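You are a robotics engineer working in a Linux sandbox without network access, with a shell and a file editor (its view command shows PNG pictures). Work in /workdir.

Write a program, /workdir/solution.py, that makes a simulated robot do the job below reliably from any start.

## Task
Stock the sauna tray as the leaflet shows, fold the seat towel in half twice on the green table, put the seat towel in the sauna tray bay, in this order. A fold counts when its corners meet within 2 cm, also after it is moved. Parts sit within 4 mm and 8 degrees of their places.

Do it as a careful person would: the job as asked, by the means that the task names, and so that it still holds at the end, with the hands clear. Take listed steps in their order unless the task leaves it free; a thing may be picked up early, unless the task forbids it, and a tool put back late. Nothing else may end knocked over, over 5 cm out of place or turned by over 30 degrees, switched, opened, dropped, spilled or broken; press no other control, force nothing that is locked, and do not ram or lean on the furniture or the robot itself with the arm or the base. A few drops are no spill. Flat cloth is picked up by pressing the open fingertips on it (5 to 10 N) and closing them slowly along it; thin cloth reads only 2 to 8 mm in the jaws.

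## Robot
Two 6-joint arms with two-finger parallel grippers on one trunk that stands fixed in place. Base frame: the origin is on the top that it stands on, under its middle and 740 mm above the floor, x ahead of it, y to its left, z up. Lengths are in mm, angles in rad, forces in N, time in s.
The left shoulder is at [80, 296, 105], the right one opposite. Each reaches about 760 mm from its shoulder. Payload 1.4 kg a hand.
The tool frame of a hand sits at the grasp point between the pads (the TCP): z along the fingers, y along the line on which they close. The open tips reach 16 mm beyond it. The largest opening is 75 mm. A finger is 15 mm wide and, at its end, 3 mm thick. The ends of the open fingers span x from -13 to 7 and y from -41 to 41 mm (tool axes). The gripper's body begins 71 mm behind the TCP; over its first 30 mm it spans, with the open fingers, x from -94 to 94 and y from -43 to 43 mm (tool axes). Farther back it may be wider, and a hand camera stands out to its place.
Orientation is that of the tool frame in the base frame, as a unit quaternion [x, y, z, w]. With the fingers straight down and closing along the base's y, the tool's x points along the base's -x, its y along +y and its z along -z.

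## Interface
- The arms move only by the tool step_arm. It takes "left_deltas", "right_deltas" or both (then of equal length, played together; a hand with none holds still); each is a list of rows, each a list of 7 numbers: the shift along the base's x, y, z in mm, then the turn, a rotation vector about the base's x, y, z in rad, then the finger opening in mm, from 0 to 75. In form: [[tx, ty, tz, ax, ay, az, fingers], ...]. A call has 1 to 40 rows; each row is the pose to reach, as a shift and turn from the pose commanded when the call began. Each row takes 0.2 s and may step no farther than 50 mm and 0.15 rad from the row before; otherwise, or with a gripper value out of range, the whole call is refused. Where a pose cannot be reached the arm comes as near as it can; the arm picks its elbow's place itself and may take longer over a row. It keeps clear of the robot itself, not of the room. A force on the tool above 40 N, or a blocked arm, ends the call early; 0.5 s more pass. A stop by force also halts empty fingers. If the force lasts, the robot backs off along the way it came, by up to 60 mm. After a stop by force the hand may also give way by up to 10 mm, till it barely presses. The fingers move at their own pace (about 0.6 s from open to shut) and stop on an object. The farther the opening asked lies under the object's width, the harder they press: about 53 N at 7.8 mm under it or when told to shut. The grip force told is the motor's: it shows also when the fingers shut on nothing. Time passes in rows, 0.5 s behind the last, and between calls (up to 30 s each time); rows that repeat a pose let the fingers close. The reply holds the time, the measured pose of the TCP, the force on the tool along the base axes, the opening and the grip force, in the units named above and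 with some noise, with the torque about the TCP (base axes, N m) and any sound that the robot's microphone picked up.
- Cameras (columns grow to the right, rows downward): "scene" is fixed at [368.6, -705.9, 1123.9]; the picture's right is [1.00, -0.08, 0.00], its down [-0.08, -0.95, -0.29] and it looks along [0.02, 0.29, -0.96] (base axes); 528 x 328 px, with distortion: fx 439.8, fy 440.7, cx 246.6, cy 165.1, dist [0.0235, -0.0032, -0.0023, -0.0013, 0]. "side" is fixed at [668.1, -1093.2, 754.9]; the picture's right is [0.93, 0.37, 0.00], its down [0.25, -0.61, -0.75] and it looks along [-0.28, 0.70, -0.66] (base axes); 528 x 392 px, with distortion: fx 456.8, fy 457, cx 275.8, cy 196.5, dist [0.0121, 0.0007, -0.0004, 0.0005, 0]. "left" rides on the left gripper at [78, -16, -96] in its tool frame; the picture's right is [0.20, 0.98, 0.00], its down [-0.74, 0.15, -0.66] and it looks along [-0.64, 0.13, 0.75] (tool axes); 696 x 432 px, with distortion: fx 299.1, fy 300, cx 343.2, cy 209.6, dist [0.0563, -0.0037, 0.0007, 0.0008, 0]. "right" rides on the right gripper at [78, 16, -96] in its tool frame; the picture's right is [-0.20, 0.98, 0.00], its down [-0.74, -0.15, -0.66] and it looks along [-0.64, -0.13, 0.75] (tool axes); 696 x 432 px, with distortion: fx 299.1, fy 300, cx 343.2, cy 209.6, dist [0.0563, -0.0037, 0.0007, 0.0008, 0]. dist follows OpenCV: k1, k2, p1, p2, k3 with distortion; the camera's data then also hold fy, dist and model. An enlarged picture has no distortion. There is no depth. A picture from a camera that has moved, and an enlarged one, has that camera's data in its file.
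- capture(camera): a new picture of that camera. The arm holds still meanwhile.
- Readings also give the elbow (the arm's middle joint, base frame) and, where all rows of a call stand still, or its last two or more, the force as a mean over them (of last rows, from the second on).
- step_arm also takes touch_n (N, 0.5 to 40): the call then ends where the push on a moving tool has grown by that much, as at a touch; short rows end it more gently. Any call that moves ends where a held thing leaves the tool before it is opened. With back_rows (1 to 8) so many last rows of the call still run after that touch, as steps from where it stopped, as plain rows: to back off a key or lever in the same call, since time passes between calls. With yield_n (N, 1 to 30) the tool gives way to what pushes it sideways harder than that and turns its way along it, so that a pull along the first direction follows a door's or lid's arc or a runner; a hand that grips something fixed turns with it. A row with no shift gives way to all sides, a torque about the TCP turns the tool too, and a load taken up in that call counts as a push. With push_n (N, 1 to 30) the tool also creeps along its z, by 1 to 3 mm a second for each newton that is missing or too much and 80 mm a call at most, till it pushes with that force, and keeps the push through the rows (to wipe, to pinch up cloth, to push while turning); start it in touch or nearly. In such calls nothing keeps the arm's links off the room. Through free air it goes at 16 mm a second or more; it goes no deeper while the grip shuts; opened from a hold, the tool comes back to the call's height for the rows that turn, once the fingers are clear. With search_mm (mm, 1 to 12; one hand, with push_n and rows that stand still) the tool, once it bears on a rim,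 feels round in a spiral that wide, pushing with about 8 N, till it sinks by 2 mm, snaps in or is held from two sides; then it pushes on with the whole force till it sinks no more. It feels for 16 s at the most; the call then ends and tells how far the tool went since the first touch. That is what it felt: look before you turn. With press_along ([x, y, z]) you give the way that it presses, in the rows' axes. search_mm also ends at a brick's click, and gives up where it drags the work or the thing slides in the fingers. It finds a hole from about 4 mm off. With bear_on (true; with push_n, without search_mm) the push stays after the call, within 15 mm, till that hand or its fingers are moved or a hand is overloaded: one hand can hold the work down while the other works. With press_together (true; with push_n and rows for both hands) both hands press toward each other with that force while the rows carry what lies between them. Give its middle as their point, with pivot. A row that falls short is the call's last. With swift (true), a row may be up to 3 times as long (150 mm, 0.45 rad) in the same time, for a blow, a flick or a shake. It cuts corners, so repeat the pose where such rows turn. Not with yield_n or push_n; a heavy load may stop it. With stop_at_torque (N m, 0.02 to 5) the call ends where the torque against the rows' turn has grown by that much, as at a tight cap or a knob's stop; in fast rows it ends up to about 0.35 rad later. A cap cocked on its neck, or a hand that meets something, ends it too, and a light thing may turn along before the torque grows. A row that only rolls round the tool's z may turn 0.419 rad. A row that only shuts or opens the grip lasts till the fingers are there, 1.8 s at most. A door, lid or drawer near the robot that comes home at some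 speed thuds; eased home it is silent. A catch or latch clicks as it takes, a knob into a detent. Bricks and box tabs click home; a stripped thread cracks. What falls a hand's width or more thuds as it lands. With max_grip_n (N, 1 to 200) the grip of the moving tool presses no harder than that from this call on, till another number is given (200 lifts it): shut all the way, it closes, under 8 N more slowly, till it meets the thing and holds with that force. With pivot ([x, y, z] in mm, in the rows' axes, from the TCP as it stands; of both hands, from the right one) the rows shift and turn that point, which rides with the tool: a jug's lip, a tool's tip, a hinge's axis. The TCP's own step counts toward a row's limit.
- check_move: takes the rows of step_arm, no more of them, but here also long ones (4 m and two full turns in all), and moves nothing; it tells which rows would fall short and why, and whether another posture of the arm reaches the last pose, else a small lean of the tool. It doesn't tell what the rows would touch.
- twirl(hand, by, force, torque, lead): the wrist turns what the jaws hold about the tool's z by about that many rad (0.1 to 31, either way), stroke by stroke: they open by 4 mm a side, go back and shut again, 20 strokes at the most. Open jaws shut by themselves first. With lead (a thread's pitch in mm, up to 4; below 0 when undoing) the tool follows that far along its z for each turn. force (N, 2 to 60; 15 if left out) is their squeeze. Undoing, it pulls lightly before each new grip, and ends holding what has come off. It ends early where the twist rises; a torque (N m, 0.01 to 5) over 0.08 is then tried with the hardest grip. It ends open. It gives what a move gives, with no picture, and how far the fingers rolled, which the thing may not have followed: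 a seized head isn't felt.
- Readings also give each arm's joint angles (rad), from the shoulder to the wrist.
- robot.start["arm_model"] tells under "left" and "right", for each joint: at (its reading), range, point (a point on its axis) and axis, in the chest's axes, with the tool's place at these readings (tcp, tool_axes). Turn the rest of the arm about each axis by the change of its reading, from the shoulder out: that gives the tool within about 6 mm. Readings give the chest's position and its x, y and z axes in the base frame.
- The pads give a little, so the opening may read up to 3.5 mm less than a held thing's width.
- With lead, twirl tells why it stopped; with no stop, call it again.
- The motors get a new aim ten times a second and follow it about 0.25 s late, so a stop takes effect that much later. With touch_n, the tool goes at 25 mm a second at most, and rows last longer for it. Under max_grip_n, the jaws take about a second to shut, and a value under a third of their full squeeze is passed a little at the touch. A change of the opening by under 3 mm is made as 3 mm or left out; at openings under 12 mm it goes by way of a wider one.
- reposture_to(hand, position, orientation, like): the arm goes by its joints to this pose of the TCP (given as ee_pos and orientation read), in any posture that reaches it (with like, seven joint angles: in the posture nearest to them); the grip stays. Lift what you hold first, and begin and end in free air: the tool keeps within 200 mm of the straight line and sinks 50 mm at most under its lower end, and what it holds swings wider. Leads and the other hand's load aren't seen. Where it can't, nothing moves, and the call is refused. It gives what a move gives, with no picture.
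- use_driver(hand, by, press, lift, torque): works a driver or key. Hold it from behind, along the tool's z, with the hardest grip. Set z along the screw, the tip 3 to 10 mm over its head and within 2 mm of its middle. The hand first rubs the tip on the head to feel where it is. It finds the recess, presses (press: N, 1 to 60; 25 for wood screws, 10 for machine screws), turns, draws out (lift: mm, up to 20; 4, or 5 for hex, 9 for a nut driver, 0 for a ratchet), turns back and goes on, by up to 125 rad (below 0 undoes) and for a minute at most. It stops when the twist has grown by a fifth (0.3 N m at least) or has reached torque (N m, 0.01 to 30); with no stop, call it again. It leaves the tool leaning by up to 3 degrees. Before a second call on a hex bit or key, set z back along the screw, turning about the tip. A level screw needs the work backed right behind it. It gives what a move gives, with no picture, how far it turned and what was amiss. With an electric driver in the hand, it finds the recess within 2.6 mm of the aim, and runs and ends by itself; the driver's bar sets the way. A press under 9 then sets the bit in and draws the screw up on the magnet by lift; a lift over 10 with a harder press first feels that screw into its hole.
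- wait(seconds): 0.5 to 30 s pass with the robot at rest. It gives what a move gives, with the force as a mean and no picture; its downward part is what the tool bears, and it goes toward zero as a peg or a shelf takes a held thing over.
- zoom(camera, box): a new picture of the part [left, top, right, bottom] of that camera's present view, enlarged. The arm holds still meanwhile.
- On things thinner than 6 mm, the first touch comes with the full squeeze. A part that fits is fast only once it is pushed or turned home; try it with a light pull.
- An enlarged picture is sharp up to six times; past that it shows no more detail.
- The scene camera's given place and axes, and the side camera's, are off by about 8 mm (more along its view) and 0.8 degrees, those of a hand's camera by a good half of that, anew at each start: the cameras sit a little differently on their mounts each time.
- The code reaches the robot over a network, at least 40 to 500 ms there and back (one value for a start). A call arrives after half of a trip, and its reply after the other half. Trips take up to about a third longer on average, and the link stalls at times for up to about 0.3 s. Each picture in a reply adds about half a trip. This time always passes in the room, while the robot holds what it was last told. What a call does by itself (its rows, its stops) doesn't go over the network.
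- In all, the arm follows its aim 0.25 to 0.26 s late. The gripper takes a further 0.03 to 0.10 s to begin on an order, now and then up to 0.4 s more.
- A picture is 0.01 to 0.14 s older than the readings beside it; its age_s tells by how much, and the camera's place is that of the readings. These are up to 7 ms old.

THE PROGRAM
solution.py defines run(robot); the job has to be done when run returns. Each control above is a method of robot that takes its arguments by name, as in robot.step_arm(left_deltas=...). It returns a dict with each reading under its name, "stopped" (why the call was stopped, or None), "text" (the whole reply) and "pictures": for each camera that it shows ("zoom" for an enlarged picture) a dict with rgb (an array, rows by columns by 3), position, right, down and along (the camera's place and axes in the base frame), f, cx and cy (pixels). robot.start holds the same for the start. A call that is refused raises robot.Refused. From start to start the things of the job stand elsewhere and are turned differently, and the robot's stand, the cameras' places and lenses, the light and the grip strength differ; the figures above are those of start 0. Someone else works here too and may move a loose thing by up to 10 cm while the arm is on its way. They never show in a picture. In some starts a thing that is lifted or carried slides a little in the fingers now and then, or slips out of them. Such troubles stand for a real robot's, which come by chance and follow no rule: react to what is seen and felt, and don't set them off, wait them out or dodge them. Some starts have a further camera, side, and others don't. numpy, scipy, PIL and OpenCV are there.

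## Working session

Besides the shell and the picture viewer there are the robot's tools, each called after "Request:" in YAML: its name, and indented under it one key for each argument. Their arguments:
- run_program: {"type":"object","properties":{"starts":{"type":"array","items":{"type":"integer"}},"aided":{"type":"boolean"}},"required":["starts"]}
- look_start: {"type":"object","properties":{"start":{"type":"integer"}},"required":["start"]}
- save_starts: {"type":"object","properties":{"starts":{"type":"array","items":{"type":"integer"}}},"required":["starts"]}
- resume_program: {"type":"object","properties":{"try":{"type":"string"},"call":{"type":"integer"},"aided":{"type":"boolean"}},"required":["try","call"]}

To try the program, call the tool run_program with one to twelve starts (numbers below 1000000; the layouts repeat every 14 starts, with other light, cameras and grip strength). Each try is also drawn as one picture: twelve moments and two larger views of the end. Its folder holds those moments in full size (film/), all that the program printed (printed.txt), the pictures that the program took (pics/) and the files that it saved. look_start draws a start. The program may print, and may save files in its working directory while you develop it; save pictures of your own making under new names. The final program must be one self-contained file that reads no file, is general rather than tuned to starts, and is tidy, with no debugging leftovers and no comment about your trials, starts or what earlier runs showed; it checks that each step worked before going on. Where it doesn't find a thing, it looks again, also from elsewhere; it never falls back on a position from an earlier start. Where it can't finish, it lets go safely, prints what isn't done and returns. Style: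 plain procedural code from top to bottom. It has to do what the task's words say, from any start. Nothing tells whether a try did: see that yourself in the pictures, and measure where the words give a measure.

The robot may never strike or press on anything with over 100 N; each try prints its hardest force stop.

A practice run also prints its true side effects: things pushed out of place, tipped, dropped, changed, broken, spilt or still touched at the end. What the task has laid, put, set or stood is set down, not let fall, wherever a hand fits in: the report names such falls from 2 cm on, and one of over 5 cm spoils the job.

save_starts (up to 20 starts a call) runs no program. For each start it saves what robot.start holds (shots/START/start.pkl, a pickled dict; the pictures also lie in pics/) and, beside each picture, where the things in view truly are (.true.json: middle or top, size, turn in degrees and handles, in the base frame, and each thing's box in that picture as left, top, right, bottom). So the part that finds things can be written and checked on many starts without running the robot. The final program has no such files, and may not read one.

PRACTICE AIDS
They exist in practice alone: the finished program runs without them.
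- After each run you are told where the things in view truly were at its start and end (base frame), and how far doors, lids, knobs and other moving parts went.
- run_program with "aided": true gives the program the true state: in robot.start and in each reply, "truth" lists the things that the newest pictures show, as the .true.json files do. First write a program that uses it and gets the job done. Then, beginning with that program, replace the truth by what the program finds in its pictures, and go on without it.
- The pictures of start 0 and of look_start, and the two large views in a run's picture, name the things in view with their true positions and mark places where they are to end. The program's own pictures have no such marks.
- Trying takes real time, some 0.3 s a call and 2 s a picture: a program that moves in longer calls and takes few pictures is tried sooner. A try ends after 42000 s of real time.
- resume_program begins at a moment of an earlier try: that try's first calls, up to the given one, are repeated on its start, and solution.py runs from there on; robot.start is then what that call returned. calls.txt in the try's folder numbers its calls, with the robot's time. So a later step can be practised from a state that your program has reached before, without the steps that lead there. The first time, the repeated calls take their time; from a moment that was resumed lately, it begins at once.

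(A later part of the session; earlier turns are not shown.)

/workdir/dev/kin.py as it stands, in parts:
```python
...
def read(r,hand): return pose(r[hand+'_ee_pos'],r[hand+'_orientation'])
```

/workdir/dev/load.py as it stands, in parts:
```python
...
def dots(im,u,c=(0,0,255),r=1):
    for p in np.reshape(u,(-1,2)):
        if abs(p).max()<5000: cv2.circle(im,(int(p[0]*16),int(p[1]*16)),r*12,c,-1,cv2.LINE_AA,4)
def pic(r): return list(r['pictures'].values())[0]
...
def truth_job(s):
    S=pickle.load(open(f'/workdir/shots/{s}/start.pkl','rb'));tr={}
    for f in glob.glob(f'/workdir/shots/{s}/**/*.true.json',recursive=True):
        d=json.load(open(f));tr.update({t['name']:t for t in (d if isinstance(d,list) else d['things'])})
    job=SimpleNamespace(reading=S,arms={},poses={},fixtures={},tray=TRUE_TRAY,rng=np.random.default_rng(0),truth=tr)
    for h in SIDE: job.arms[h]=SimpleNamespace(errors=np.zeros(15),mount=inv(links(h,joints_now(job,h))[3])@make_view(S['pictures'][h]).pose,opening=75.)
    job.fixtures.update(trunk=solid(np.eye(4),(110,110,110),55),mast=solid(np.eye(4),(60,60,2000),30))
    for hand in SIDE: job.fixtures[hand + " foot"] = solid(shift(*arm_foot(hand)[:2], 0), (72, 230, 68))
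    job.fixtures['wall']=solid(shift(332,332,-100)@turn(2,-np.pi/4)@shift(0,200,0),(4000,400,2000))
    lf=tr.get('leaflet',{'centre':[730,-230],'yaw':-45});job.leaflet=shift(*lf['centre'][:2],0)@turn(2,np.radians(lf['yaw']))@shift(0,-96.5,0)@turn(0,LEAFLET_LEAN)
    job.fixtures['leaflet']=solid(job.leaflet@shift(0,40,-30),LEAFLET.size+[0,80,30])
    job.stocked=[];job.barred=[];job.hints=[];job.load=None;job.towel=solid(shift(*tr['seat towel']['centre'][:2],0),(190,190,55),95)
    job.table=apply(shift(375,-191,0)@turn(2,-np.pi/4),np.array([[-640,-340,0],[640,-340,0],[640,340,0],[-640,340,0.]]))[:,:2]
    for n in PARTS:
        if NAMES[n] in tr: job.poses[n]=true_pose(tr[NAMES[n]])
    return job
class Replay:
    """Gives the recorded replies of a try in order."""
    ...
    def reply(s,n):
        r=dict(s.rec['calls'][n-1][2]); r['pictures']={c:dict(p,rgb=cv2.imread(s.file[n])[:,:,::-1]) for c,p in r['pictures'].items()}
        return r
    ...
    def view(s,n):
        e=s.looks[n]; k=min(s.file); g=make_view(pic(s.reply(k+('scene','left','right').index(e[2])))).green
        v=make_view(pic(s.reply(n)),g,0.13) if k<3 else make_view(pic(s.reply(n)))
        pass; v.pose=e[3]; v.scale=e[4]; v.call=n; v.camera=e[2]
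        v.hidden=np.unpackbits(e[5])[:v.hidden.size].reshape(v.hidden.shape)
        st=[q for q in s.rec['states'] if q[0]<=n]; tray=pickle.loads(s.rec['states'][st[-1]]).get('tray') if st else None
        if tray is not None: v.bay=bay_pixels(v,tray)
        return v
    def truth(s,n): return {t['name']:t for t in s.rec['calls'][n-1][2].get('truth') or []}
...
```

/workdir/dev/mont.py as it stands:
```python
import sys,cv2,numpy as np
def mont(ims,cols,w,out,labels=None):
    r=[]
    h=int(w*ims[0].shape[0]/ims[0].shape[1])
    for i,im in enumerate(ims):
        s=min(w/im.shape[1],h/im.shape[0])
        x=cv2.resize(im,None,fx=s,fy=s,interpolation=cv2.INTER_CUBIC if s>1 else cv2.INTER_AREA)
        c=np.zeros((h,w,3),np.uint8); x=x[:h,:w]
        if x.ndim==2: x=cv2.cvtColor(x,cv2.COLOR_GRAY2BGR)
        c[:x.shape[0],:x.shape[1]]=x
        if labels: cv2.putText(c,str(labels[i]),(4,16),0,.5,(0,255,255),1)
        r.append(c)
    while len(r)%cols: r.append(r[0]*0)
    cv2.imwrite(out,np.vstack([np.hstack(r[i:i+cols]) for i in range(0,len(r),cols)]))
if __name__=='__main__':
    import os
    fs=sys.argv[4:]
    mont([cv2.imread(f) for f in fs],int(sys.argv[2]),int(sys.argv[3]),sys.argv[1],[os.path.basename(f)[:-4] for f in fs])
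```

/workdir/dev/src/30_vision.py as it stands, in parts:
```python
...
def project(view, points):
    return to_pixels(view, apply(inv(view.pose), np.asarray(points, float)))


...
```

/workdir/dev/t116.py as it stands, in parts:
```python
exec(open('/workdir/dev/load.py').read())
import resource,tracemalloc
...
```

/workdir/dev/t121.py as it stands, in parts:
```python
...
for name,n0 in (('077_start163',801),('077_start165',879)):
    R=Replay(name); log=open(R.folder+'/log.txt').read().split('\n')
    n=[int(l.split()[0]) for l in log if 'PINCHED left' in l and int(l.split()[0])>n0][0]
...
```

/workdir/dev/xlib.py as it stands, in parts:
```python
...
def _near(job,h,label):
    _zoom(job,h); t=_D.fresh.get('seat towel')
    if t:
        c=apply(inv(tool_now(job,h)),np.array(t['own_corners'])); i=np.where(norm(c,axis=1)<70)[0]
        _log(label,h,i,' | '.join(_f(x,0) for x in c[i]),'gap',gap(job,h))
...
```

View /workdir/tmp/m.png

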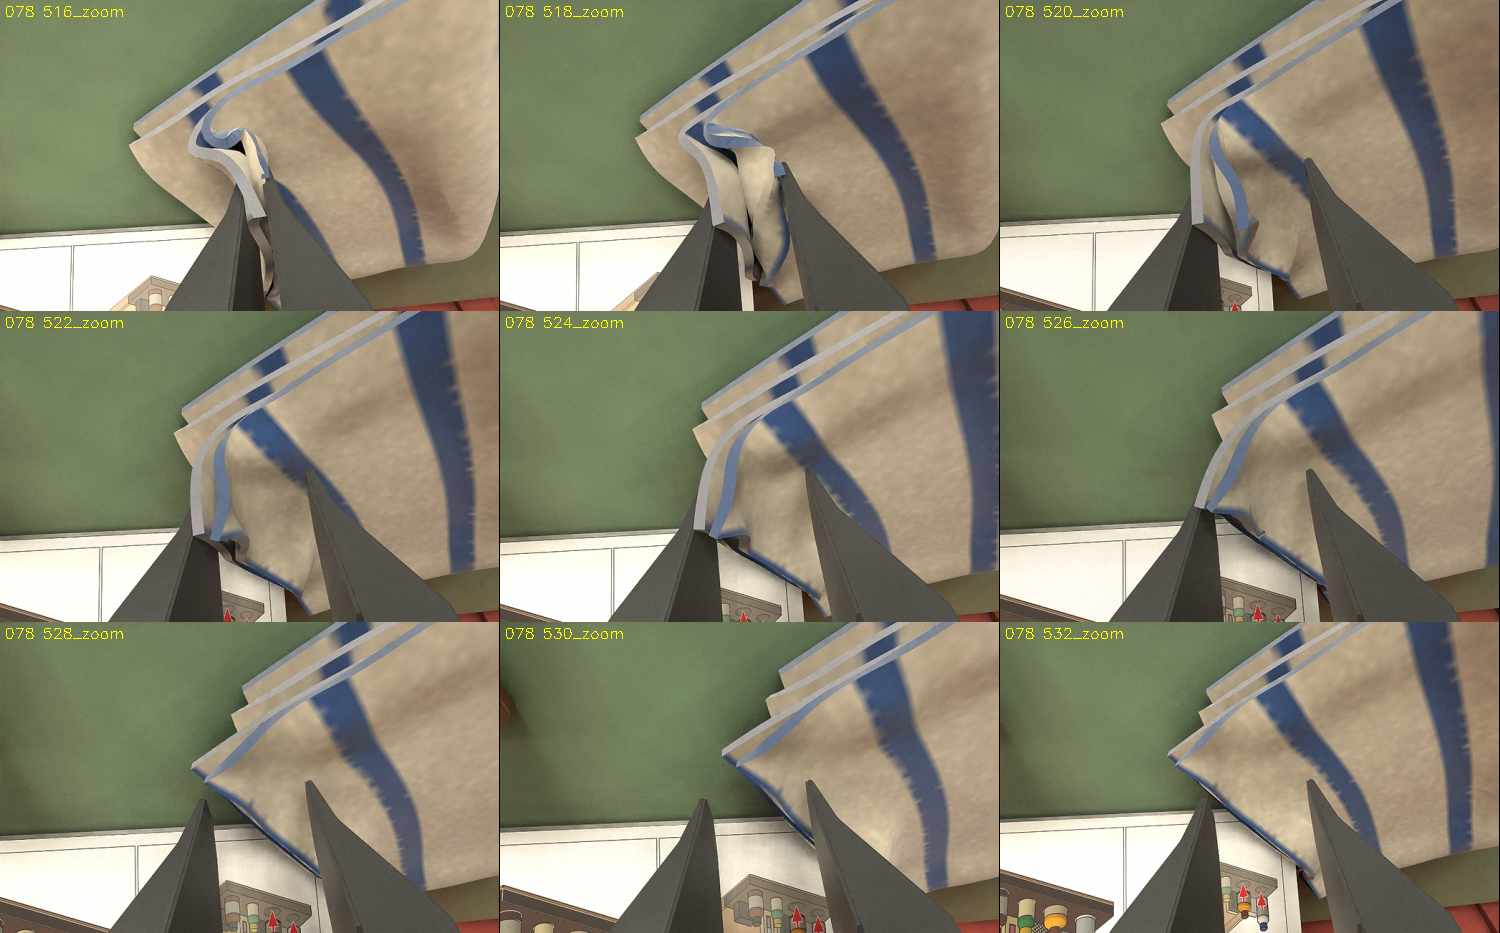

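```bash
cd /workdir && cat > dev/t122.py <<'EOF'
exec(open('/workdir/dev/load.py').read())
ims=[];labs=[]
for name in sys.argv[1:]:
    R=Replay(name); log=open(R.folder+'/log.txt').read().split('\n'); at=lambda k:[int(l.split()[0]) for l in log if k in l]
    n1=at('STOW')[-1]; c=at('CLOSER'); a=[n for n in c if n<n1]; b=[n for n in c if n>n1]
    for n in (a[-2],a[-1],b[0]):
        v=R.view(n); im=np.ascontiguousarray(pic(R.reply(n))['rgb'][:,:,::-1]); C=np.array(R.truth(n)['seat towel']['own_corners']); P=project(v,C); dots(im,P,r=1.5 and 1)
        ims.append(cv2.getRectSubPix(im,(360,240),(float(P.mean(0)[0]+40),float(np.clip(P.mean(0)[1],120,310))))); labs.append(name[4:]+' %d'%n)
mont(ims,3,560,'/workdir/tmp/m.png',labs)
EOF
python dev/t122.py 077_start156 077_start165 077_start168
```

```text
(no output)
```

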